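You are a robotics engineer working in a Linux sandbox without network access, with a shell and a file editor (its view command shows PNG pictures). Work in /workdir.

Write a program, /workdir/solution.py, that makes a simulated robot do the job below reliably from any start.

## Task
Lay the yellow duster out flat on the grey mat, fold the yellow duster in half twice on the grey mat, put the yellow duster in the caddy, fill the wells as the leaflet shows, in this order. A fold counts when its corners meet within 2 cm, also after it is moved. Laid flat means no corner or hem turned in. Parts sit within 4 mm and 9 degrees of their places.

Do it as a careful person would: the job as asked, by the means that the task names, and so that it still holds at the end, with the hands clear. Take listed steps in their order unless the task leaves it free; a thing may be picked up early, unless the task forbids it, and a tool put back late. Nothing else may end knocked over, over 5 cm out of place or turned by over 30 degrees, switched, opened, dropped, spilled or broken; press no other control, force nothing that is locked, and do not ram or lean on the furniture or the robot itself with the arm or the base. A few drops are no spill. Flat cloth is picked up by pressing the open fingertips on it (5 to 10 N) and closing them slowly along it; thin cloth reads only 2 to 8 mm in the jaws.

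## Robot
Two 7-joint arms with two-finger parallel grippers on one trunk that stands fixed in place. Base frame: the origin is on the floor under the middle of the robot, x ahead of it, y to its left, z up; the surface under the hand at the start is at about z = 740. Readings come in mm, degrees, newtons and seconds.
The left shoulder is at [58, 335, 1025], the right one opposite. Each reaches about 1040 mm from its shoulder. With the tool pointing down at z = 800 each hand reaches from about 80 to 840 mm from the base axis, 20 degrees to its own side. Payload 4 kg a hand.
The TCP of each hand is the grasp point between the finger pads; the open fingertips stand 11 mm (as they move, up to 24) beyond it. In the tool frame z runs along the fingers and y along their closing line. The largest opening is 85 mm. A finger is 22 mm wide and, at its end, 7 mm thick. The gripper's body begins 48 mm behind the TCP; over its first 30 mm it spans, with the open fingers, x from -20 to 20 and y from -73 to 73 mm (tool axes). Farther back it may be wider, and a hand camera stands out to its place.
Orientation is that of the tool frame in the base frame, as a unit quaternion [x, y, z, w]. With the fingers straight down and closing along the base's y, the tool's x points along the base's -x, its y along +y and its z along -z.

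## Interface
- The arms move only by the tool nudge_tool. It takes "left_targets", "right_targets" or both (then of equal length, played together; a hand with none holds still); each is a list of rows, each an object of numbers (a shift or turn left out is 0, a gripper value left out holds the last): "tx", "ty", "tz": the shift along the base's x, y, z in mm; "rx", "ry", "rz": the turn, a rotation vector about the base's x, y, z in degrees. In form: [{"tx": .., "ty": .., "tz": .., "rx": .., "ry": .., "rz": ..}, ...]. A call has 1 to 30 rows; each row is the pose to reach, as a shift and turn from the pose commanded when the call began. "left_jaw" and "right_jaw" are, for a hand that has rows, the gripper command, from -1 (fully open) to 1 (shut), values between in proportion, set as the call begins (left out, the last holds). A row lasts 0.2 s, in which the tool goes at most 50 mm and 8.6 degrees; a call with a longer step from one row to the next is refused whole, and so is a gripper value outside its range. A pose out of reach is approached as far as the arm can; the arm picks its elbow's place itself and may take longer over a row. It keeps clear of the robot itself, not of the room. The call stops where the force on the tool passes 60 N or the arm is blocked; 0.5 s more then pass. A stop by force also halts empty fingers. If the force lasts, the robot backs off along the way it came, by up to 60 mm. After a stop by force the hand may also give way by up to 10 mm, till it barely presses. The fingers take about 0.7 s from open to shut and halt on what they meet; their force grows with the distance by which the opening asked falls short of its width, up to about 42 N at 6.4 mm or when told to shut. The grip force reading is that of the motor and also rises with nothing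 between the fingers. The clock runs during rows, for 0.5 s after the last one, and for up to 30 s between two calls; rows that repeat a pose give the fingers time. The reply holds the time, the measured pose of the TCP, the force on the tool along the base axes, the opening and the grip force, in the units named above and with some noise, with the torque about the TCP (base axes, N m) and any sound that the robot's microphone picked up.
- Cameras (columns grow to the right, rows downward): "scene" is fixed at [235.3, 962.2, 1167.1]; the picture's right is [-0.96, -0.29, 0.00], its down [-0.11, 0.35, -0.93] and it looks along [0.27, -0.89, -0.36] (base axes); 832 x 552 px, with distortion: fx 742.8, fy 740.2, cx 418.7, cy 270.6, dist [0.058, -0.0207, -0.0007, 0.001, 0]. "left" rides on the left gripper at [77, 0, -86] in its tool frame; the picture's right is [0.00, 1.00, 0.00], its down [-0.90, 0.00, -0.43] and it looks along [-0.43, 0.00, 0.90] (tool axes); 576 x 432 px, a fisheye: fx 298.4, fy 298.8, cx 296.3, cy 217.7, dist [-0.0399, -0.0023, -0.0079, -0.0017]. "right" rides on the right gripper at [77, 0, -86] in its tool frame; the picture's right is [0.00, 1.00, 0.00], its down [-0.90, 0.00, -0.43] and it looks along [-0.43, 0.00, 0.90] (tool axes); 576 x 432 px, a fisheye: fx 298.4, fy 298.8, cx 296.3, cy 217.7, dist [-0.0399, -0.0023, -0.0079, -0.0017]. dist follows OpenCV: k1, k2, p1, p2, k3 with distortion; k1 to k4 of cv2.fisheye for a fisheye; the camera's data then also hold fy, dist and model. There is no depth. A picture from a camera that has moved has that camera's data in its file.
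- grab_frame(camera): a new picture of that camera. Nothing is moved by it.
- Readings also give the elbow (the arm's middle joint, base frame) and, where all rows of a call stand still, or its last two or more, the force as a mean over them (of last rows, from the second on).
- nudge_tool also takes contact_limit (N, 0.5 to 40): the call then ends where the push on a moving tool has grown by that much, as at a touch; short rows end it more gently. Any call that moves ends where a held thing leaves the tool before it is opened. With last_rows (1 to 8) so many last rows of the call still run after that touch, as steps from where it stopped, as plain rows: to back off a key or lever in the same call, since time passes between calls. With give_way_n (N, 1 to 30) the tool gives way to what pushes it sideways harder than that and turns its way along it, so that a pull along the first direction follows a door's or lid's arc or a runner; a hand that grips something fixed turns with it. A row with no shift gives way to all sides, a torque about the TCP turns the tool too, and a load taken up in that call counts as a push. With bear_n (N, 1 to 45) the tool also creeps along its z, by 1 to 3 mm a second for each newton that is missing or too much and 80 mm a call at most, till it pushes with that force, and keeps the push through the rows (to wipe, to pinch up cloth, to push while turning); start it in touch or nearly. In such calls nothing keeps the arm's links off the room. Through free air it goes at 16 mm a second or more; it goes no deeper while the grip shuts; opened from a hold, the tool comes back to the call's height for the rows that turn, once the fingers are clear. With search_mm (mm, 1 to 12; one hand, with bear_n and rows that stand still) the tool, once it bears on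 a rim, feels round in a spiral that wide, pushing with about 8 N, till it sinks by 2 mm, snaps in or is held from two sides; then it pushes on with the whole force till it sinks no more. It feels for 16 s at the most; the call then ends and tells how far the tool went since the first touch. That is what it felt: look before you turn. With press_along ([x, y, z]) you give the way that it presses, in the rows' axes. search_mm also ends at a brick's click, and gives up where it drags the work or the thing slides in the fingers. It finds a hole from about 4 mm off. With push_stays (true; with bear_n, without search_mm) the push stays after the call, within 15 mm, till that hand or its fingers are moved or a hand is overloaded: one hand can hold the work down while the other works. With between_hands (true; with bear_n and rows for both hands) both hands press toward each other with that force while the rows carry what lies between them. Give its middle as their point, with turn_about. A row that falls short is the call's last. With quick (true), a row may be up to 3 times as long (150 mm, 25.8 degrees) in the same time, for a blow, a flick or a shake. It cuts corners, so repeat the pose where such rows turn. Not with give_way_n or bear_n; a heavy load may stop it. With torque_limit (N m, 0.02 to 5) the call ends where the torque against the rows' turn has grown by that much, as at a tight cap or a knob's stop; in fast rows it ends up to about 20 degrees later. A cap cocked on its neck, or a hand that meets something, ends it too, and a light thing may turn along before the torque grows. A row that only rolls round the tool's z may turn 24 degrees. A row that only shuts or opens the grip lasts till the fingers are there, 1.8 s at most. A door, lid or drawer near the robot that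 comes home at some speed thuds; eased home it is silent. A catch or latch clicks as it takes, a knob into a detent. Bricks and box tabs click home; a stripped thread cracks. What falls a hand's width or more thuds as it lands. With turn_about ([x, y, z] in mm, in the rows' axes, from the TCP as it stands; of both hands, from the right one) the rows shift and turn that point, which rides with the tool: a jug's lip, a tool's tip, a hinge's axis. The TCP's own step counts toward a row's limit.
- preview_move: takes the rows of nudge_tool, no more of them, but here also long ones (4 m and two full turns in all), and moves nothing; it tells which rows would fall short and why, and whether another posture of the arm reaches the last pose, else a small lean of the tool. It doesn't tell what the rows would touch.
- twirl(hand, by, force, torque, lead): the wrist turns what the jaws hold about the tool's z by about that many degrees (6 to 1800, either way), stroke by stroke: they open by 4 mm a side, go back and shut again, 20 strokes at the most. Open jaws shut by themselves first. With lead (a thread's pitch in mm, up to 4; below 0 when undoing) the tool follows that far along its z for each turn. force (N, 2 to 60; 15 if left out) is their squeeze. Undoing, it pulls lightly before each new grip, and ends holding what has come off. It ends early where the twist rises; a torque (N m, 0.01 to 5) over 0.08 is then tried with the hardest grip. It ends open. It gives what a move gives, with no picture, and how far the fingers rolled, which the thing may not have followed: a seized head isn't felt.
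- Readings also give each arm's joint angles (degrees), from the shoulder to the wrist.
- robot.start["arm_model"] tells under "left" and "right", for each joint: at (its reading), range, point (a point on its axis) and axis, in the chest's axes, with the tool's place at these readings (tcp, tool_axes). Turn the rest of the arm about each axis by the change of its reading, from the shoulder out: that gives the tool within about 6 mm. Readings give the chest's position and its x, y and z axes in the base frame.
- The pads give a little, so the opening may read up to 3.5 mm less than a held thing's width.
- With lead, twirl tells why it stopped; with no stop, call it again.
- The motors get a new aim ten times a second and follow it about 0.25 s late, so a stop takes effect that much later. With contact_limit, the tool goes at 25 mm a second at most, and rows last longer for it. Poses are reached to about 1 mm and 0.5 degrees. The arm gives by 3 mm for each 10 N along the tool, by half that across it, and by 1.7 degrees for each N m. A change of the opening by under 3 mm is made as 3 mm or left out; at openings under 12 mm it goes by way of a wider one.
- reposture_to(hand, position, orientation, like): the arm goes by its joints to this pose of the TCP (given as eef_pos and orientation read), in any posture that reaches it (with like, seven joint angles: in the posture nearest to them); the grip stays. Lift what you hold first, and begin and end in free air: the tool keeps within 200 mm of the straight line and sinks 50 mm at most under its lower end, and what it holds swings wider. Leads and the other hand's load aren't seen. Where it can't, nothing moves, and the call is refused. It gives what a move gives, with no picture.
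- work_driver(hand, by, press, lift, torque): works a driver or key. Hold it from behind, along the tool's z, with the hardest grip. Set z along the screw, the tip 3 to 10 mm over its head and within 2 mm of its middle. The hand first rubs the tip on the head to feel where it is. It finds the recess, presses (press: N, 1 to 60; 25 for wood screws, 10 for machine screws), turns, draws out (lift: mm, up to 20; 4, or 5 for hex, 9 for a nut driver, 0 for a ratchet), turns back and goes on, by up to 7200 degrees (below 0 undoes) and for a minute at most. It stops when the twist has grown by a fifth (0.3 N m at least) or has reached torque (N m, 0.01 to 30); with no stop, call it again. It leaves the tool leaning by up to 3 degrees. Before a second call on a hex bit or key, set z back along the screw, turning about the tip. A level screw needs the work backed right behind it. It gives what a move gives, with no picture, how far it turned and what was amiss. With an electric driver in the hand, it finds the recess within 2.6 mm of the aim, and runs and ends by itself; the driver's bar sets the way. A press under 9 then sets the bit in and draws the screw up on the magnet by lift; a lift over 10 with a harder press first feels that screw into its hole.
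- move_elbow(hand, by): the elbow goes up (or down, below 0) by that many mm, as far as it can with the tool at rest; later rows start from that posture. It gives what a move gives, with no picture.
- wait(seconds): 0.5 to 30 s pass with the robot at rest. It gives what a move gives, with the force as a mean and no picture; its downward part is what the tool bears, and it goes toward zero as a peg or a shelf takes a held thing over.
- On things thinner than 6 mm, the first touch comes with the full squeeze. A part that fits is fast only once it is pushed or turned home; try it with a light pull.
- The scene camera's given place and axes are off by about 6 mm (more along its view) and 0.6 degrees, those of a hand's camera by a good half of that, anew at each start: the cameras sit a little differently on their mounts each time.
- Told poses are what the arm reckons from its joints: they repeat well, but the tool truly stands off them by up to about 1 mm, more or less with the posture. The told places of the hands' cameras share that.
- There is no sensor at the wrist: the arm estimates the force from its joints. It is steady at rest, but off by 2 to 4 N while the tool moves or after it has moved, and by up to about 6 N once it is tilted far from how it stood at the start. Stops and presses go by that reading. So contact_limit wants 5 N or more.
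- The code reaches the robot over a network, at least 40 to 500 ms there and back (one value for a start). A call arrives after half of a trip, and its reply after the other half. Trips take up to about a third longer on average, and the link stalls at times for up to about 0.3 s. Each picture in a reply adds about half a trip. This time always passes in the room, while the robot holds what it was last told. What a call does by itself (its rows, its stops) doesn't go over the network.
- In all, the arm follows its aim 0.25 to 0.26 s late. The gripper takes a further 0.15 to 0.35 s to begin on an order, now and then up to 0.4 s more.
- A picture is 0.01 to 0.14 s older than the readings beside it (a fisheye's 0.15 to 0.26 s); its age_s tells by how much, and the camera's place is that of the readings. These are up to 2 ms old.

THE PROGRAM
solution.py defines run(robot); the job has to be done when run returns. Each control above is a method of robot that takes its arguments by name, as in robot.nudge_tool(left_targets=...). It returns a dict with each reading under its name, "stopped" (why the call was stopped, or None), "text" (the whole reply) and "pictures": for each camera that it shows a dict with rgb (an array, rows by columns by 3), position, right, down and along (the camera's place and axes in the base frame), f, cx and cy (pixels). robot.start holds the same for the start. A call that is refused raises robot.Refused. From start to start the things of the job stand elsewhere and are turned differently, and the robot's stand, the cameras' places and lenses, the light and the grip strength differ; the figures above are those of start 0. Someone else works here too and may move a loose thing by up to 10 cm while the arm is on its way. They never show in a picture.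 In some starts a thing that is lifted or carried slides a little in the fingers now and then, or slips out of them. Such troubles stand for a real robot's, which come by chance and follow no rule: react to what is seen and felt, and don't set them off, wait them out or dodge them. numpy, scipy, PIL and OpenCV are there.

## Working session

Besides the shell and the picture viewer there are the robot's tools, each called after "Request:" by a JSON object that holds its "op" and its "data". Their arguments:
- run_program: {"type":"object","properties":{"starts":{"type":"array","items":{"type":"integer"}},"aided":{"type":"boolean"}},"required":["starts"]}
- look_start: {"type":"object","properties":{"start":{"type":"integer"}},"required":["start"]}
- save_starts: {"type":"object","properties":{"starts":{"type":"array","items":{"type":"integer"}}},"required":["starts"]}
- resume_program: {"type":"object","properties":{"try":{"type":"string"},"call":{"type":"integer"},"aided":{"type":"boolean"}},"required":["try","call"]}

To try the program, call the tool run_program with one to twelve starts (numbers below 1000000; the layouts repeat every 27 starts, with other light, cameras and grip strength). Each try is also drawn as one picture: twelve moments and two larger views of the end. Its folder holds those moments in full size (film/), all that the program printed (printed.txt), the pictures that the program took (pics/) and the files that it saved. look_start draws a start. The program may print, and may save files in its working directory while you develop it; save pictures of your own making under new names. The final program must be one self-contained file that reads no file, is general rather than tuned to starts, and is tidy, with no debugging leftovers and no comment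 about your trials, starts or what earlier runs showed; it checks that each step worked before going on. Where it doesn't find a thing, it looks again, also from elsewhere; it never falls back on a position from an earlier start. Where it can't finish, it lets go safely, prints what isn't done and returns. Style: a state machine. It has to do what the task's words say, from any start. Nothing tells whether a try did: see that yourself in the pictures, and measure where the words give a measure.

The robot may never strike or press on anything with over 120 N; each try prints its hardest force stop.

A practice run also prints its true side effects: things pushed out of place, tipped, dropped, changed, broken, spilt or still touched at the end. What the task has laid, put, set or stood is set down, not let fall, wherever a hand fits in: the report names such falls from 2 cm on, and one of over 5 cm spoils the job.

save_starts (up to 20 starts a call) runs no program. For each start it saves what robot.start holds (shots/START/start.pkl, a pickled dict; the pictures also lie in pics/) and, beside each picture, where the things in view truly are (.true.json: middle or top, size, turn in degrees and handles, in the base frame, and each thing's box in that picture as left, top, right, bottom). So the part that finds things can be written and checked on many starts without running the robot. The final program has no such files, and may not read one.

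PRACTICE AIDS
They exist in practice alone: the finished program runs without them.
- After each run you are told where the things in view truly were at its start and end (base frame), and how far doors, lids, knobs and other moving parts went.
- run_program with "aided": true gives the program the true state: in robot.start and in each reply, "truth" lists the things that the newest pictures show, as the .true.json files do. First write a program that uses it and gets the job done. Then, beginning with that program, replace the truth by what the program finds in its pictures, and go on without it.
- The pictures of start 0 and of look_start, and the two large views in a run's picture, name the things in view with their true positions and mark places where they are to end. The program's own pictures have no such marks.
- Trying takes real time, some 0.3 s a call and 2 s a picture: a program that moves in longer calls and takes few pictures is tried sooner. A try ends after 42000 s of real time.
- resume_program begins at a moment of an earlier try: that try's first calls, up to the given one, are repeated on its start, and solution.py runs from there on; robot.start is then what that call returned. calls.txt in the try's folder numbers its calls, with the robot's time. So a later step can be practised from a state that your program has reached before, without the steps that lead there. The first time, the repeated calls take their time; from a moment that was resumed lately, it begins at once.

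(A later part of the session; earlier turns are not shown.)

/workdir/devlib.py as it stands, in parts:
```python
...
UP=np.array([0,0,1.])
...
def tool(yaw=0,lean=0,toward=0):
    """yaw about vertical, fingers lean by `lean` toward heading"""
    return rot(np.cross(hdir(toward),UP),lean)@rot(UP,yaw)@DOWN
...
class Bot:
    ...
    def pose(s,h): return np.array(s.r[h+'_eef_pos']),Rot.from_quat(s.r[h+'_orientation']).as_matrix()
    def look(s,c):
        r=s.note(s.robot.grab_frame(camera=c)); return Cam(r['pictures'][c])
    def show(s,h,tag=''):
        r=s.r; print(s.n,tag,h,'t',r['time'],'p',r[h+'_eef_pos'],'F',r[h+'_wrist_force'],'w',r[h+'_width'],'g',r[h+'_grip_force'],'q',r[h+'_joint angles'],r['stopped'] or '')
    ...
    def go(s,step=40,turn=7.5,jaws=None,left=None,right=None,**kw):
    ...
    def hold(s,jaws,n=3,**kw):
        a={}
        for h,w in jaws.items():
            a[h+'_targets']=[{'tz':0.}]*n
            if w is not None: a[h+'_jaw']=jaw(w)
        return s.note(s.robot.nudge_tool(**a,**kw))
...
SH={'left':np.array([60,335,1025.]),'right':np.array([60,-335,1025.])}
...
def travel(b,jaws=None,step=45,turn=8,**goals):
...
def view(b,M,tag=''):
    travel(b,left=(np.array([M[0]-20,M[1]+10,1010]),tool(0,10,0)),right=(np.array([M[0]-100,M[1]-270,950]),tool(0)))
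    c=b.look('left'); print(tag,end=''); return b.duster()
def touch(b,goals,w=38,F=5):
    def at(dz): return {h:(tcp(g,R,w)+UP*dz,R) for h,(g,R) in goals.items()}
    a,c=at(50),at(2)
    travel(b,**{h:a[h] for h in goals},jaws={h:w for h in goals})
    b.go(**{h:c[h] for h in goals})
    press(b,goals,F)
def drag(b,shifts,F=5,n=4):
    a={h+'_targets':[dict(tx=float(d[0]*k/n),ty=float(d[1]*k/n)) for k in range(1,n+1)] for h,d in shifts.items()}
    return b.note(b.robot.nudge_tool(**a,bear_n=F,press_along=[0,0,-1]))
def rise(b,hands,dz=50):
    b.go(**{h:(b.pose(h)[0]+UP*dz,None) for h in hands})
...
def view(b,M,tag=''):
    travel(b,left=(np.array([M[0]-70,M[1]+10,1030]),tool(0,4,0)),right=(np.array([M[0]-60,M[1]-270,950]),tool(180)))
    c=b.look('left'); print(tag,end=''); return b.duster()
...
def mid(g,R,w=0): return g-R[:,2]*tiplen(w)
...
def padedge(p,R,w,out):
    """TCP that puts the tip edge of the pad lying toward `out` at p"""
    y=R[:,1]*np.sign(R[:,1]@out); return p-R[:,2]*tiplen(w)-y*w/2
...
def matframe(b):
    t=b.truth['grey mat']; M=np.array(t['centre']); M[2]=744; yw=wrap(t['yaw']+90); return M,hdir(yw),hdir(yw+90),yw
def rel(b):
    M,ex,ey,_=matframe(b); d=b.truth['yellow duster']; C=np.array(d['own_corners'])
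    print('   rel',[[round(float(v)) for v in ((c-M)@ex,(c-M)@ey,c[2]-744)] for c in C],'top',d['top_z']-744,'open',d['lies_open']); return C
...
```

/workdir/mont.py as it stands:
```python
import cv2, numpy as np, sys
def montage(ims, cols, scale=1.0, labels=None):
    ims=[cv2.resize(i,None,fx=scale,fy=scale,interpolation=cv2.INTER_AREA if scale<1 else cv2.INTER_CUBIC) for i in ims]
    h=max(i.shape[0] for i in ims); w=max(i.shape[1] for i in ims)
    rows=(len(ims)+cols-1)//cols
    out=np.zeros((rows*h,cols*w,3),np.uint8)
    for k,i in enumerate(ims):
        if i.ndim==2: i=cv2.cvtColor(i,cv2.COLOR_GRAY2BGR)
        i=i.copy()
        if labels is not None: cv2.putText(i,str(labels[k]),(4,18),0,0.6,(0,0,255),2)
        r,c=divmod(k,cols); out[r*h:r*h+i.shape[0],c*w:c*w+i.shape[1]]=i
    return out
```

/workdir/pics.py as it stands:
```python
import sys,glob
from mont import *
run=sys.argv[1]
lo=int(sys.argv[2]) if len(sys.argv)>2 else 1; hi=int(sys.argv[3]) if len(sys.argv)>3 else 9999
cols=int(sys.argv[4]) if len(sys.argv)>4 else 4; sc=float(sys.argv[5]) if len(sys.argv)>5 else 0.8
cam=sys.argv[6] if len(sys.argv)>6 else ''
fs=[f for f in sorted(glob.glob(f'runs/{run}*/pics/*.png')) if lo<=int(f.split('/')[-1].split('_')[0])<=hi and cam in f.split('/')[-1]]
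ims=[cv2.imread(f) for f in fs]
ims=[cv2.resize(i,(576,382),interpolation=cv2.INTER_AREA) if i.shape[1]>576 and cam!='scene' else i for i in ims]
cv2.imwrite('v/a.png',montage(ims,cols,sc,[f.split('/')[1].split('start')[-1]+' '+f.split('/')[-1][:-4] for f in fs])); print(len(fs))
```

View /workdir/v/a.png

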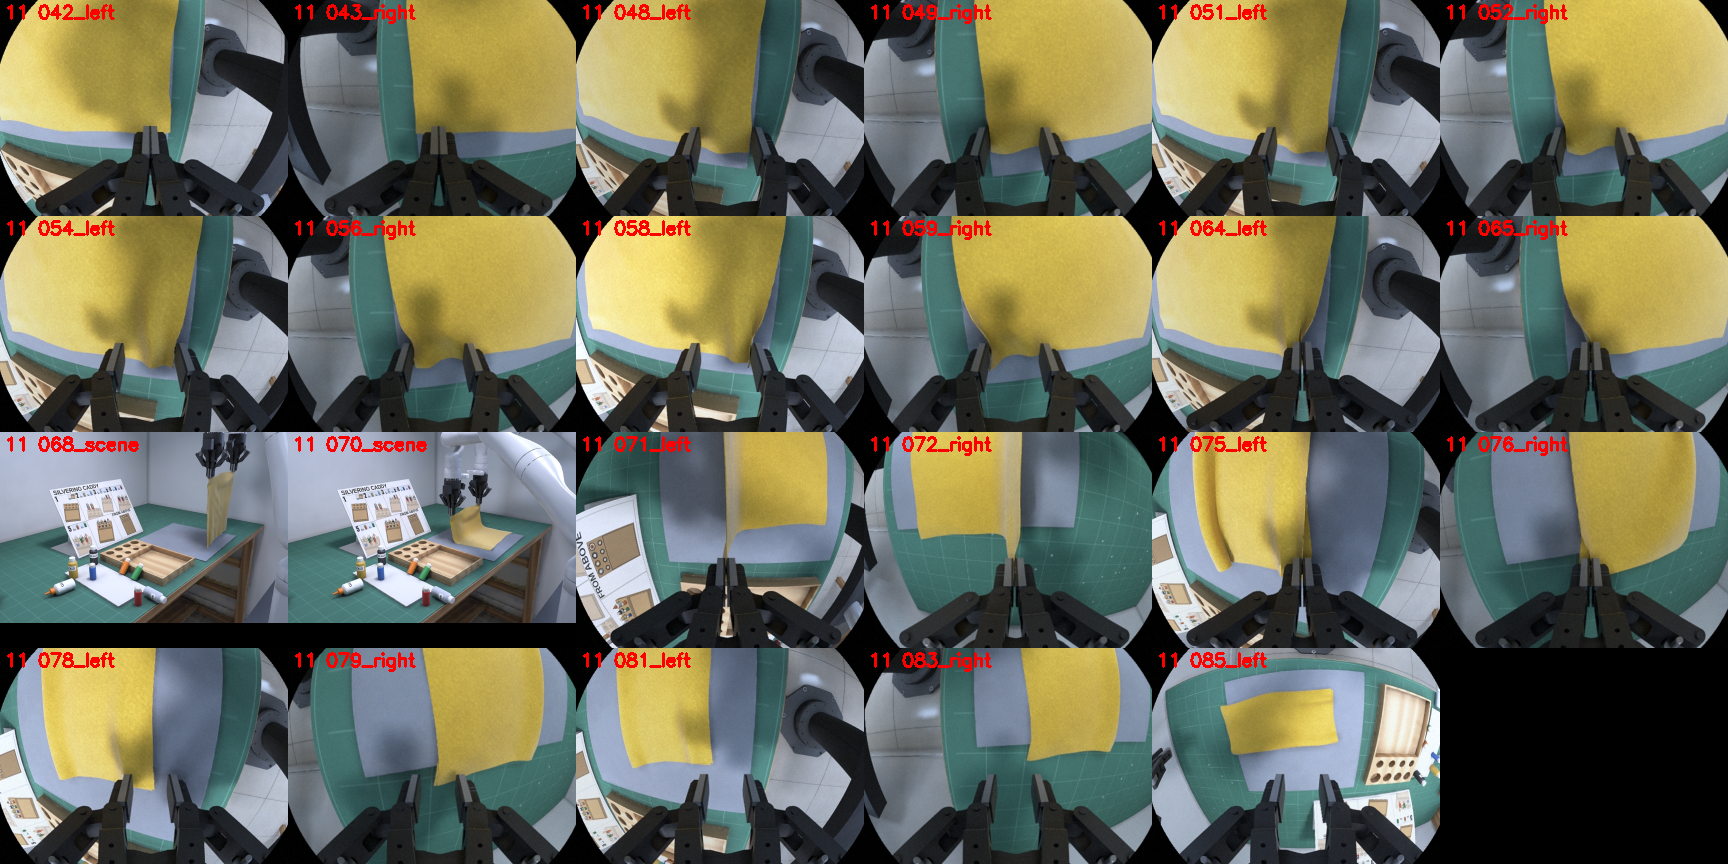

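```bash
cd /workdir; cat > solution.py <<'EOF'
import sys; sys.path.insert(0,'/workdir')
from devlib import *
def scoop(b,E,inw,R,off,lam,w=44):
    z0=-4+7*np.sin(np.radians(lam))+.8
    at=lambda x,z,w=w: {h:(padedge(E[h]+inw*x+UP*(z+z0),R[h],w,-inw)+off[h],R[h]) for h in E}
    travel(b,**at(-9,35),jaws={h:w for h in E}); b.go(**at(-9,0),step=6)
    for h in E: b.show(h)
    for x,z in ((1.5,0),(5,3.5),(16,17),(22,18),(29,19)):
        b.go(**at(x,z),step=1.5); b.look(h); rel(b)
    for w in (28,14,0):
        b.go(**at(x,z,w),step=3,jaws={h:w for h in E})
    for h in E: b.show(h); b.look(h)
    return rel(b)
def run(robot):
    b=Bot(robot); b.hold({'left':None},1); b.look('left')
    M,ex,ey,yw=matframe(b); C=rel(b); ic=18
    D=lambda v: dict(zip(SH,v)); sg=D((1,-1)); K=D((2,3)); T=D((1,0))
    R=lambda h,l=0: tool(yw+180-90*sg[h],l,yw)
    g={h:C[K[h]]+ex*30-ey*ic*sg[h] for h in SH}
    for h in SH: g[h][2]=745
    touch(b,{h:(g[h],R(h)) for h in SH},0,5)
    for k in range(2):
        drag(b,{h:ex*(-185.5-(C[K[h]]-M)@ex) for h in SH},5,6-3*k); b.look('left'); C=rel(b)
    off={h:UP*(b.pose(h)[0][2]+.3*b.r[h+'_wrist_force'][2]-24.2-745) for h in SH}; print(off)
    rise(b,SH,30); b.look('left'); C=rel(b); M,ex,ey,yw=matframe(b)
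    E={h:(C[K[h]]-ey*ic*sg[h])*[1,1,0]+UP*744 for h in SH}
    C=scoop(b,E,ex,{h:R(h,10) for h in SH},off,10)
    tip={h:b.pose(h)[0]+b.pose(h)[1][:,2]*24.2 for h in SH}
    dep={h:C[K[h]][2]-tip[h][2] for h in SH}; side={h:(tip[h]-C[K[h]])@ey for h in SH}; print(dep,side)
    y0=-25
    at=lambda h,x,z,l=0: (mid(M+ex*x+ey*(sg[h]*150+y0+side[h])+UP*z,R(h,l)),R(h,l)); L=290
    b.go(**{h:at(h,-140,100) for h in SH},step=20)
    for k in range(3):
        b.go(**{h:[at(h,-135,L+22)] for h in SH},step=20); b.look('scene'); rel(b)
        b.go(**{h:[at(h,-125,L+5),at(h,70,L-170)] for h in SH},step=15); b.look('right'); C=rel(b)
        e=-185-(C[0]-M)@ey; print('e',e)
        if abs(e)<2: break
        b.go(**{h:at(h,-110,L) for h in SH},step=25); y0+=e
    t={h:C[T[h]]+ey*side[h] for h in SH}
    for h in SH: t[h][2]=745
    fin=lambda h,x,z,l: (mid(t[h]+ex*x+UP*z,R(h,l)),R(h,l))
    b.go(**{h:[fin(h,110,95,0),fin(h,50,50,10),fin(h,19,18,20),fin(h,14,7,20)] for h in SH},step=15,turn=5)
    b.look('left'); b.look('right'); rel(b)
    b.go(**{h:fin(h,2,10,20) for h in SH},jaws={h:30 for h in SH},step=4); b.look('left'); b.look('right'); rel(b)
    b.go(**{h:[fin(h,-12,22,20),fin(h,-30,60,10)] for h in SH},step=10)
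    view(b,M); C=rel(b)
    h='right'; E={h:(C[0]+ex*55)*[1,1,0]+UP*744}
    travel(b,left=(M+[-40,420,260],tool(180)))
    C=scoop(b,E,ey,{h:tool(yw+180,10,yw+90)},off,10)
EOF
```

```text
(no output)
```

Request:
{"op": "resume_program", "data": {"try": "013_start11", "call": 23, "aided": true}}

```text
start 11: the program crashed; ended at 113 s after 46 calls; force stops 0; side effects: sk cloth is still touched; picture: runs/042_start11/film.png
truly, at the start (base frame, mm): yellow duster middle [735.0, -456.0, 741.0], its own corners [[940.0, -536.0, 741.0], [815.0, -261.0, 742.0], [538.0, -385.0, 741.0], [680.0, -540.0, 749.0]], 98% lying open; grey mat top [595.0, -100.0, 744.0], turned -86.0 degrees; caddy top [531.0, 220.0, 746.0], turned -90.0 degrees; caddy middle [580.0, 220.0, 755.0], turned -90.0 degrees; silver paint bottle middle [399.0, 395.0, 755.0], turned -94.0 degrees; gold paint bottle middle [690.0, 477.0, 783.0], turned -159.0 degrees; black paint bottle middle [715.0, 368.0, 783.0], turned -123.0 degrees; white glue bottle middle [648.0, 558.0, 757.0], turned -7.0 degrees; red paint dauber middle [423.0, 445.0, 770.0], turned -60.0 degrees; blue paint dauber middle [628.0, 443.0, 776.0], turned 170.0 degrees; green paint dauber middle [520.0, 338.0, 769.0], turned 103.0 degrees; orange paint dauber middle [580.0, 337.0, 770.0], turned 56.0 degrees; grey mat middle [595.0, -100.0, 742.0], turned -86.0 degrees; bottle board middle [595.0, 422.0, 743.0], turned -93.0 degrees
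truly, at the end (base frame, mm): yellow duster middle [530.0, -311.0, 783.0], its own corners [[457.0, -327.0, 741.0], [583.0, -206.0, 748.0], [457.0, -357.0, 741.0], [534.0, -328.0, 956.0]], 25% lying open; grey mat top [595.0, -100.0, 744.0], turned -86.0 degrees; caddy top [531.0, 220.0, 746.0], turned -90.0 degrees; caddy middle [580.0, 220.0, 755.0], turned -90.0 degrees; silver paint bottle middle [399.0, 395.0, 755.0], turned -94.0 degrees; gold paint bottle middle [690.0, 477.0, 783.0], turned -159.0 degrees; black paint bottle middle [715.0, 368.0, 783.0], turned -123.0 degrees; white glue bottle middle [648.0, 558.0, 757.0], turned -7.0 degrees; red paint dauber middle [423.0, 445.0, 770.0], turned -60.0 degrees; blue paint dauber middle [628.0, 443.0, 776.0], turned 170.0 degrees; green paint dauber middle [520.0, 338.0, 769.0], turned 103.0 degrees; orange paint dauber middle [580.0, 337.0, 770.0], turned 56.0 degrees; grey mat middle [595.0, -100.0, 742.0], turned -86.0 degrees
 open 1.0
   rel [[116, -151, 1], [115, 148, 2], [-182, 156, 1], [-180, -139, 3]] top 9.0 open 1.0
   rel [[116, -151, 1], [115, 148, 2], [-183, 156, 1], [-172, -132, 29]] top 29.0 open 1.0
   rel [[116, -151, 1], [115, 148, 2], [-183, 156, 1], [-165, -130, 31]] top 31.0 open 1.0
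   rel [[116, -151, 1], [115, 148, 2], [-183, 156, 1], [-154, -126, 34]] top 34.0 open 0.99
26  left t 73.8 p [424.8, 26.8, 785.9] F [2.7, -0.1, -0.1] w 0.0 g 30.9 q [49.2, 38.7, 6.9, 108.0, 7.0, 26.8, 35.8] 
27  right t 73.8 p [441.5, -232.2, 785.9] F [0.0, 0.3, -2.5] w 1.5 g 38.8 q [10.2, 32.4, -7.7, 125.5, 26.6, 14.3, 52.2] 
   rel [[116, -151, 1], [115, 148, 2], [-183, 156, 1], [-161, -118, 33]] top 33.0 open 1.0
{'left': np.float64(-17.072420109220502), 'right': np.float64(14.94533345337959)} {'left': np.float64(-17.759739051054066), 'right': np.float64(-3.138615420462518)}
   rel [[-192, -261, 44], [1, -47, 2], [-165, -227, 50], [-136, -175, 327]] top 327.0 open 0.2
   rel [[-154, -288, 13], [0, -47, 3], [-153, -231, -3], [71, -175, 135]] top 135.0 open 0.42
e 102.92671949571479
   rel [[-190, -45, 40], [0, -49, 1], [-206, -70, 46], [-135, -73, 328]] top 328.0 open 0.19
   rel [[-121, -34, 1], [1, -49, 1], [-154, -6, 14], [70, -72, 136]] top 136.0 open 0.29
e -151.33357379089418
   rel [[-211, -239, 43], [-20, -105, 4], [-204, -265, 51], [-135, -223, 328]] top 328.0 open 0.22
   rel [[-151, -223, -3], [-19, -105, 4], [-162, -240, -3], [70, -222, 135]] top 135.0 open 0.35
e 38.01529975508211
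Traceback (most recent call last):
  File "solution.py", line 42, in run
    b.go(**{h:[fin(h,110,95,0),fin(h,50,50,10),fin(h,19,18,20),fin(h,14,7,20)] for h in SH},step=15,turn=5)
    ~~~~^^^^^^^^^^^^^^^^^^^^^^^^^^^^^^^^^^^^^^^^^^^^^^^^^^^^^^^^^^^^^^^^^^^^^^^^^^^^^^^^^^^^^^^^^^^^^^^^^^^
  File "/workdir/devlib.py", line 80, in go
    return s.play(paths,jaws,**kw)
           ~~~~~~^^^^^^^^^^^^^^^^^
  File "/workdir/devlib.py", line 63, in play
    r=s.note(s.robot.nudge_tool(**a,**kw))
             ~~~~~~~~~~~~~~~~~~^^^^^^^^^^
Refused: row 1 steps farther than a row can; nothing moved
```

```bash
cd /workdir; cut -c1-130 runs/042_start11/printed.txt | head -28; python pics.py 042 35 200 6 0.5
```

```text
   rel [[148, -158, 1], [151, 144, 2], [-145, 157, 1], [-151, -140, 1]] top 5.0 open 1.0
   rel [[122, -152, 1], [121, 148, 1], [-179, 157, 1], [-180, -139, 1]] top 5.0 open 1.0
   rel [[116, -151, 1], [116, 148, 1], [-185, 156, 1], [-186, -139, 0]] top 5.0 open 1.0
{'left': array([0.  , 0.  , 1.51]), 'right': array([0.  , 0.  , 0.94])}
   rel [[116, -151, 1], [115, 148, 2], [-186, 156, 1], [-186, -139, 0]] top 5.0 open 1.0
13  left t 57.1 p [409.1, 25.4, 769.2] F [1.9, 0.1, 1.5] w 44.7 g 0.0 q [51.6, 40.1, 7.9, 110.4, 6.5, 23.4, 34.4] 
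13  right t 57.1 p [426.0, -233.7, 768.4] F [-1.3, -0.3, -0.3] w 44.4 g 0.0 q [13.8, 34.0, -3.1, 129.2, 27.8, 7.8, 50.7] 
   rel [[116, -151, 1], [115, 148, 2], [-184, 155, 1], [-184, -138, -1]] top 7.0 open 1.0
   rel [[116, -151, 1], [115, 148, 2], [-182, 156, 1], [-180, -139, 3]] top 9.0 open 1.0
   rel [[116, -151, 1], [115, 148, 2], [-183, 156, 1], [-172, -132, 29]] top 29.0 open 1.0
   rel [[116, -151, 1], [115, 148, 2], [-183, 156, 1], [-165, -130, 31]] top 31.0 open 1.0
   rel [[116, -151, 1], [115, 148, 2], [-183, 156, 1], [-154, -126, 34]] top 34.0 open 0.99
26  left t 73.8 p [424.8, 26.8, 785.9] F [2.7, -0.1, -0.1] w 0.0 g 30.9 q [49.2, 38.7, 6.9, 108.0, 7.0, 26.8, 35.8] 
27  right t 73.8 p [441.5, -232.2, 785.9] F [0.0, 0.3, -2.5] w 1.5 g 38.8 q [10.2, 32.4, -7.7, 125.5, 26.6, 14.3, 52.2] 
   rel [[116, -151, 1], [115, 148, 2], [-183, 156, 1], [-161, -118, 33]] top 33.0 open 1.0
{'left': np.float64(-17.072420109220502), 'right': np.float64(14.94533345337959)} {'left': np.float64(-17.759739051054066), 'right
   rel [[-192, -261, 44], [1, -47, 2], [-165, -227, 50], [-136, -175, 327]] top 327.0 open 0.2
   rel [[-154, -288, 13], [0, -47, 3], [-153, -231, -3], [71, -175, 135]] top 135.0 open 0.42
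e 102.92671949571479
   rel [[-190, -45, 40], [0, -49, 1], [-206, -70, 46], [-135, -73, 328]] top 328.0 open 0.19
   rel [[-121, -34, 1], [1, -49, 1], [-154, -6, 14], [70, -72, 136]] top 136.0 open 0.29
e -151.33357379089418
   rel [[-211, -239, 43], [-20, -105, 4], [-204, -265, 51], [-135, -223, 328]] top 328.0 open 0.22
   rel [[-151, -223, -3], [-19, -105, 4], [-162, -240, -3], [70, -222, 135]] top 135.0 open 0.35
e 38.01529975508211
Traceback (most recent call last):
16
```

View /workdir/v/a.png

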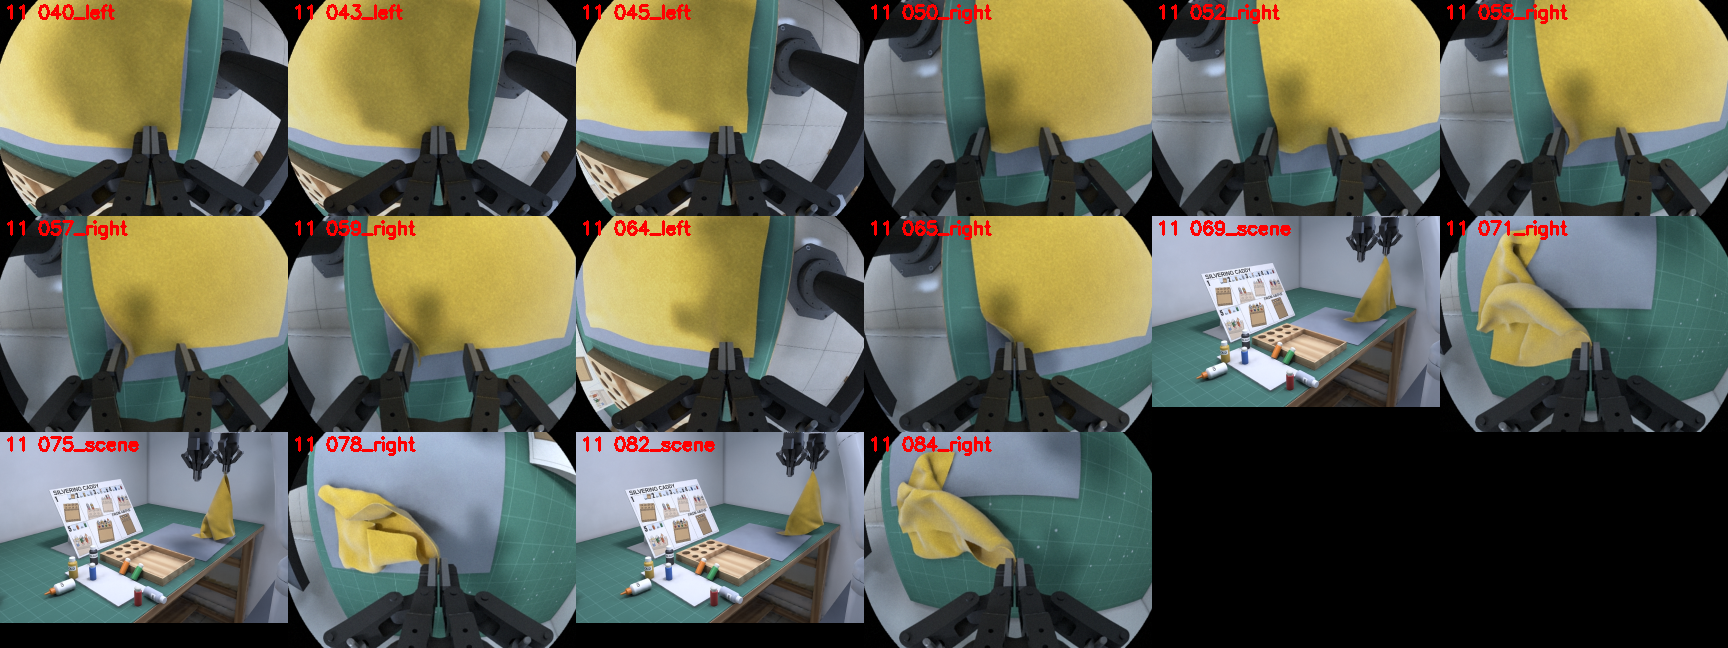

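```bash
cd /workdir; python - <<'EOF'
s=open('solution.py').read()
a=s.index('def scoop'); c=s.index('def run')
s=s[:a]+'''def scoop(b,E,inw,R,lam,w=44):
    z0=-4+7*np.sin(np.radians(lam)); off={h:np.zeros(3) for h in E}
    at=lambda x,z,w=w: {h:(padedge(E[h]+inw*x+UP*(z+z0),R[h],w,-inw)+off[h],R[h]) for h in E}
    travel(b,**at(-9,35),jaws={h:w for h in E}); b.go(**at(-9,-.8),step=6)
    for h in E: b.show(h); print(b.pose(h)[0]-at(-9,0)[h][0])
    for x,z in ((0,-.5),(3,3.5),(14,17)):
        b.go(**at(x,z),step=1.5); b.look(h); rel(b); print([(b.pose(h)[0]-at(x,z)[h][0]).round(1) for h in E])
    for w in (28,14,0):
        b.go(**at(x+2,z,w),step=3,jaws={h:w for h in E})
    for h in E: b.show(h); b.look(h); assert b.r[h+'_width']>.7
    return rel(b)
'''+s[c:]
s=s.replace("E={h:(C[K[h]]-ey*ic*sg[h])*[1,1,0]+UP*744 for h in SH}","E={h:M-ex*180+ey*((C[K[h]]-M)@ey-ic*sg[h]) for h in SH}").replace(",off,10)",",10)").replace("-185.5","-184.5")
s=s.replace("E={h:(C[0]+ex*55)*[1,1,0]+UP*744}","M,ex,ey,yw=matframe(b); E={h:M-ey*180+ex*((C[0]-M)@ex+55)}").replace("e=-185-","e=-184-")
s=s.replace("fin(h,50,50,10),fin(h,19,18,20),fin(h,14,7,20)","fin(h,45,50,10),fin(h,15,18,20),fin(h,10,7,20)").replace("fin(h,2,10,20)","fin(h,-2,10,20)")
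open('solution.py','w').write(s)
EOF
```

```text
(no output)
```

Request:
{"op": "resume_program", "data": {"try": "013_start11", "call": 23, "aided": true}}

```text
start 11: the program ran to its end; ended at 125 s after 56 calls; force stops 0; side effects: sk cloth is still touched; picture: runs/043_start11/film.png
truly, at the start (base frame, mm): yellow duster middle [735.0, -456.0, 741.0], its own corners [[940.0, -536.0, 741.0], [815.0, -261.0, 742.0], [538.0, -385.0, 741.0], [680.0, -540.0, 749.0]], 98% lying open; grey mat top [595.0, -100.0, 744.0], turned -86.0 degrees; caddy top [531.0, 220.0, 746.0], turned -90.0 degrees; caddy middle [580.0, 220.0, 755.0], turned -90.0 degrees; silver paint bottle middle [399.0, 395.0, 755.0], turned -94.0 degrees; gold paint bottle middle [690.0, 477.0, 783.0], turned -159.0 degrees; black paint bottle middle [715.0, 368.0, 783.0], turned -123.0 degrees; white glue bottle middle [648.0, 558.0, 757.0], turned -7.0 degrees; red paint dauber middle [423.0, 445.0, 770.0], turned -60.0 degrees; blue paint dauber middle [628.0, 443.0, 776.0], turned 170.0 degrees; green paint dauber middle [520.0, 338.0, 769.0], turned 103.0 degrees; orange paint dauber middle [580.0, 337.0, 770.0], turned 56.0 degrees; grey mat middle [595.0, -100.0, 742.0], turned -86.0 degrees; bottle board middle [595.0, 422.0, 743.0], turned -93.0 degrees
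truly, at the end (base frame, mm): yellow duster middle [540.0, -139.0, 750.0], its own corners [[496.0, -292.0, 745.0], [463.0, 6.0, 745.0], [466.0, -6.0, 748.0], [490.0, -296.0, 742.0]], 46% lying open; grey mat top [596.0, -101.0, 744.0], turned -86.0 degrees; caddy top [531.0, 220.0, 746.0], turned -90.0 degrees; caddy middle [580.0, 220.0, 755.0], turned -90.0 degrees; silver paint bottle middle [399.0, 395.0, 755.0], turned -94.0 degrees; gold paint bottle middle [690.0, 477.0, 783.0], turned -159.0 degrees; black paint bottle middle [715.0, 368.0, 783.0], turned -123.0 degrees; white glue bottle middle [648.0, 558.0, 757.0], turned -7.0 degrees; red paint dauber middle [423.0, 445.0, 770.0], turned -60.0 degrees; blue paint dauber middle [628.0, 443.0, 776.0], turned 170.0 degrees; green paint dauber middle [520.0, 338.0, 769.0], turned 103.0 degrees; orange paint dauber middle [580.0, 337.0, 770.0], turned 56.0 degrees; grey mat middle [596.0, -101.0, 742.0], turned -86.0 degrees; bottle board middle [595.0, 422.0, 743.0], turned -93.0 degrees; caddy leaflet middle [908.0, 171.0, 873.0], turned -87.0 degrees
el [[118, -152, 1], [116, 148, 1], [-181, 156, 1], [-181, -139, 1]] top 8.0 open 1.0
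[array([-1. ,  0.3, -0.1]), array([-0.4, -0.3, -0.1])]
   rel [[118, -150, 1], [116, 149, 1], [-177, 156, 4], [-176, -137, 3]] top 13.0 open 1.0
[array([ 0.7, -0.1, -0.2]), array([ 1.4, -0.1, -0.4])]
   rel [[118, -150, 1], [116, 149, 1], [-167, 156, 20], [-170, -131, 29]] top 29.0 open 1.0
[array([-0.1,  0.1,  0.3]), array([-0.2,  0.2,  0.7])]
22  left t 69.2 p [417.8, 26.1, 781.6] F [2.4, -0.6, 2.2] w 1.5 g 39.0 q [50.1, 39.1, 7.1, 108.5, 7.2, 26.6, 35.2] 
23  right t 69.2 p [435.4, -232.2, 781.7] F [1.5, 0.9, -0.9] w 1.5 g 39.1 q [11.6, 32.6, -6.2, 126.7, 26.9, 12.6, 51.5] 
   rel [[112, -153, 1], [116, 147, 3], [-166, 156, 19], [-168, -130, 32]] top 32.0 open 0.99
{'left': np.float64(5.243603217522832), 'right': np.float64(18.145559039916748)} {'left': np.float64(-16.55193066733226), 'right': np.float64(9.774388102103636)}
   rel [[-114, -195, 29], [-127, 101, 17], [-136, 128, 317], [-136, -173, 330]] top 330.0 open 0.07
   rel [[-113, -199, -3], [-113, 101, 3], [70, 126, 125], [69, -174, 139]] top 139.0 open 0.64
e 15.659623976859336
   rel [[-132, -181, 30], [-145, 112, 18], [-135, 143, 317], [-135, -159, 330]] top 330.0 open 0.09
   rel [[-113, -184, 1], [-126, 114, 3], [69, 143, 125], [69, -158, 139]] top 139.0 open 0.66
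e 0.6264067492178356
   rel [[-113, -184, 1], [-125, 116, 2], [-116, 115, 13], [-109, -185, 25]] top 35.0 open 0.44
   rel [[-113, -184, 1], [-125, 115, 1], [-123, 104, 5], [-126, -186, -2]] top 36.0 open 0.46
   duster [[496.0, -292.0, 745.0], [463.0, 5.0, 745.0], [466.0, -6.0, 749.0], [483.0, -295.0, 742.0]] open 0.46 top 780.0
   rel [[-113, -184, 1], [-125, 115, 1], [-123, 104, 5], [-126, -186, -2]] top 36.0 open 0.46
46  right t 113.2 p [549.5, -276.3, 766.3] F [0.1, -0.4, -0.7] w 44.4 g 0.0 q [-6.1, 46.1, -9.4, 96.6, -5.4, 38.2, 7.8] 
[-0.50205427 -0.49193119 -0.50989657]
   rel [[-113, -184, 1], [-125, 115, 1], [-123, 104, 5], [-126, -186, -2]] top 36.0 open 0.46
[array([ 0.9,  0.5, -0. ])]
   rel [[-113, -184, 1], [-125, 116, 1], [-123, 104, 5], [-126, -185, -1]] top 35.0 open 0.46
[array([ 0.3,  0.3, -0.6])]
   rel [[-113, -184, 1], [-125, 116, 1], [-123, 104, 5], [-121, -185, -1]] top 36.0 open 0.46
[array([-0.3, -0.8,  0.3])]
55  right t 125.0 p [549.1, -272.9, 781.6] F [0.2, -1.8, -1.5] w 1.5 g 39.3 q [-5.7, 44.5, -9.3, 96.1, -5.4, 40.5, 7.3] 
   rel [[-113, -184, 1], [-125, 116, 1], [-123, 104, 5], [-119, -187, -2]] top 36.0 open 0.46
```

```bash
cd /workdir; cut -c1-130 runs/043_start11/printed.txt | head -24; python pics.py 043 48 200 6 0.5
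```

```text
   rel [[148, -158, 1], [151, 144, 2], [-145, 157, 1], [-151, -140, 1]] top 5.0 open 1.0
   rel [[124, -152, 1], [123, 148, 1], [-177, 157, 1], [-179, -139, 1]] top 5.0 open 1.0
   rel [[118, -152, 1], [116, 148, 1], [-185, 156, 1], [-184, -138, 1]] top 5.0 open 1.0
{'left': array([0.  , 0.  , 1.48]), 'right': array([0.  , 0.  , 0.64])}
   rel [[118, -152, 1], [116, 148, 1], [-185, 155, 1], [-185, -138, 0]] top 5.0 open 1.0
13  left t 57.2 p [415.6, 24.4, 766.1] F [1.5, 0.4, 2.4] w 44.7 g 0.0 q [50.0, 40.8, 7.0, 109.4, 6.4, 23.6, 35.4] 
[ 0.93115732 -0.58179124 -0.70989657]
13  right t 57.2 p [431.5, -232.1, 766.5] F [-0.8, 0.7, 0.1] w 44.4 g 0.0 q [14.5, 34.7, -2.7, 128.0, 27.5, 8.5, 50.5] 
[-1.14378823 -0.02809397 -0.30989657]
   rel [[118, -152, 1], [116, 148, 1], [-181, 156, 1], [-181, -139, 1]] top 8.0 open 1.0
[array([-1. ,  0.3, -0.1]), array([-0.4, -0.3, -0.1])]
   rel [[118, -150, 1], [116, 149, 1], [-177, 156, 4], [-176, -137, 3]] top 13.0 open 1.0
[array([ 0.7, -0.1, -0.2]), array([ 1.4, -0.1, -0.4])]
   rel [[118, -150, 1], [116, 149, 1], [-167, 156, 20], [-170, -131, 29]] top 29.0 open 1.0
[array([-0.1,  0.1,  0.3]), array([-0.2,  0.2,  0.7])]
22  left t 69.2 p [417.8, 26.1, 781.6] F [2.4, -0.6, 2.2] w 1.5 g 39.0 q [50.1, 39.1, 7.1, 108.5, 7.2, 26.6, 35.2] 
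23  right t 69.2 p [435.4, -232.2, 781.7] F [1.5, 0.9, -0.9] w 1.5 g 39.1 q [11.6, 32.6, -6.2, 126.7, 26.9, 12.6, 51.5] 
   rel [[112, -153, 1], [116, 147, 3], [-166, 156, 19], [-168, -130, 32]] top 32.0 open 0.99
{'left': np.float64(5.243603217522832), 'right': np.float64(18.145559039916748)} {'left': np.float64(-16.55193066733226), 'right':
   rel [[-114, -195, 29], [-127, 101, 17], [-136, 128, 317], [-136, -173, 330]] top 330.0 open 0.07
   rel [[-113, -199, -3], [-113, 101, 3], [70, 126, 125], [69, -174, 139]] top 139.0 open 0.64
e 15.659623976859336
   rel [[-132, -181, 30], [-145, 112, 18], [-135, 143, 317], [-135, -159, 330]] top 330.0 open 0.09
   rel [[-113, -184, 1], [-126, 114, 3], [69, 143, 125], [69, -158, 139]] top 139.0 open 0.66
18
```

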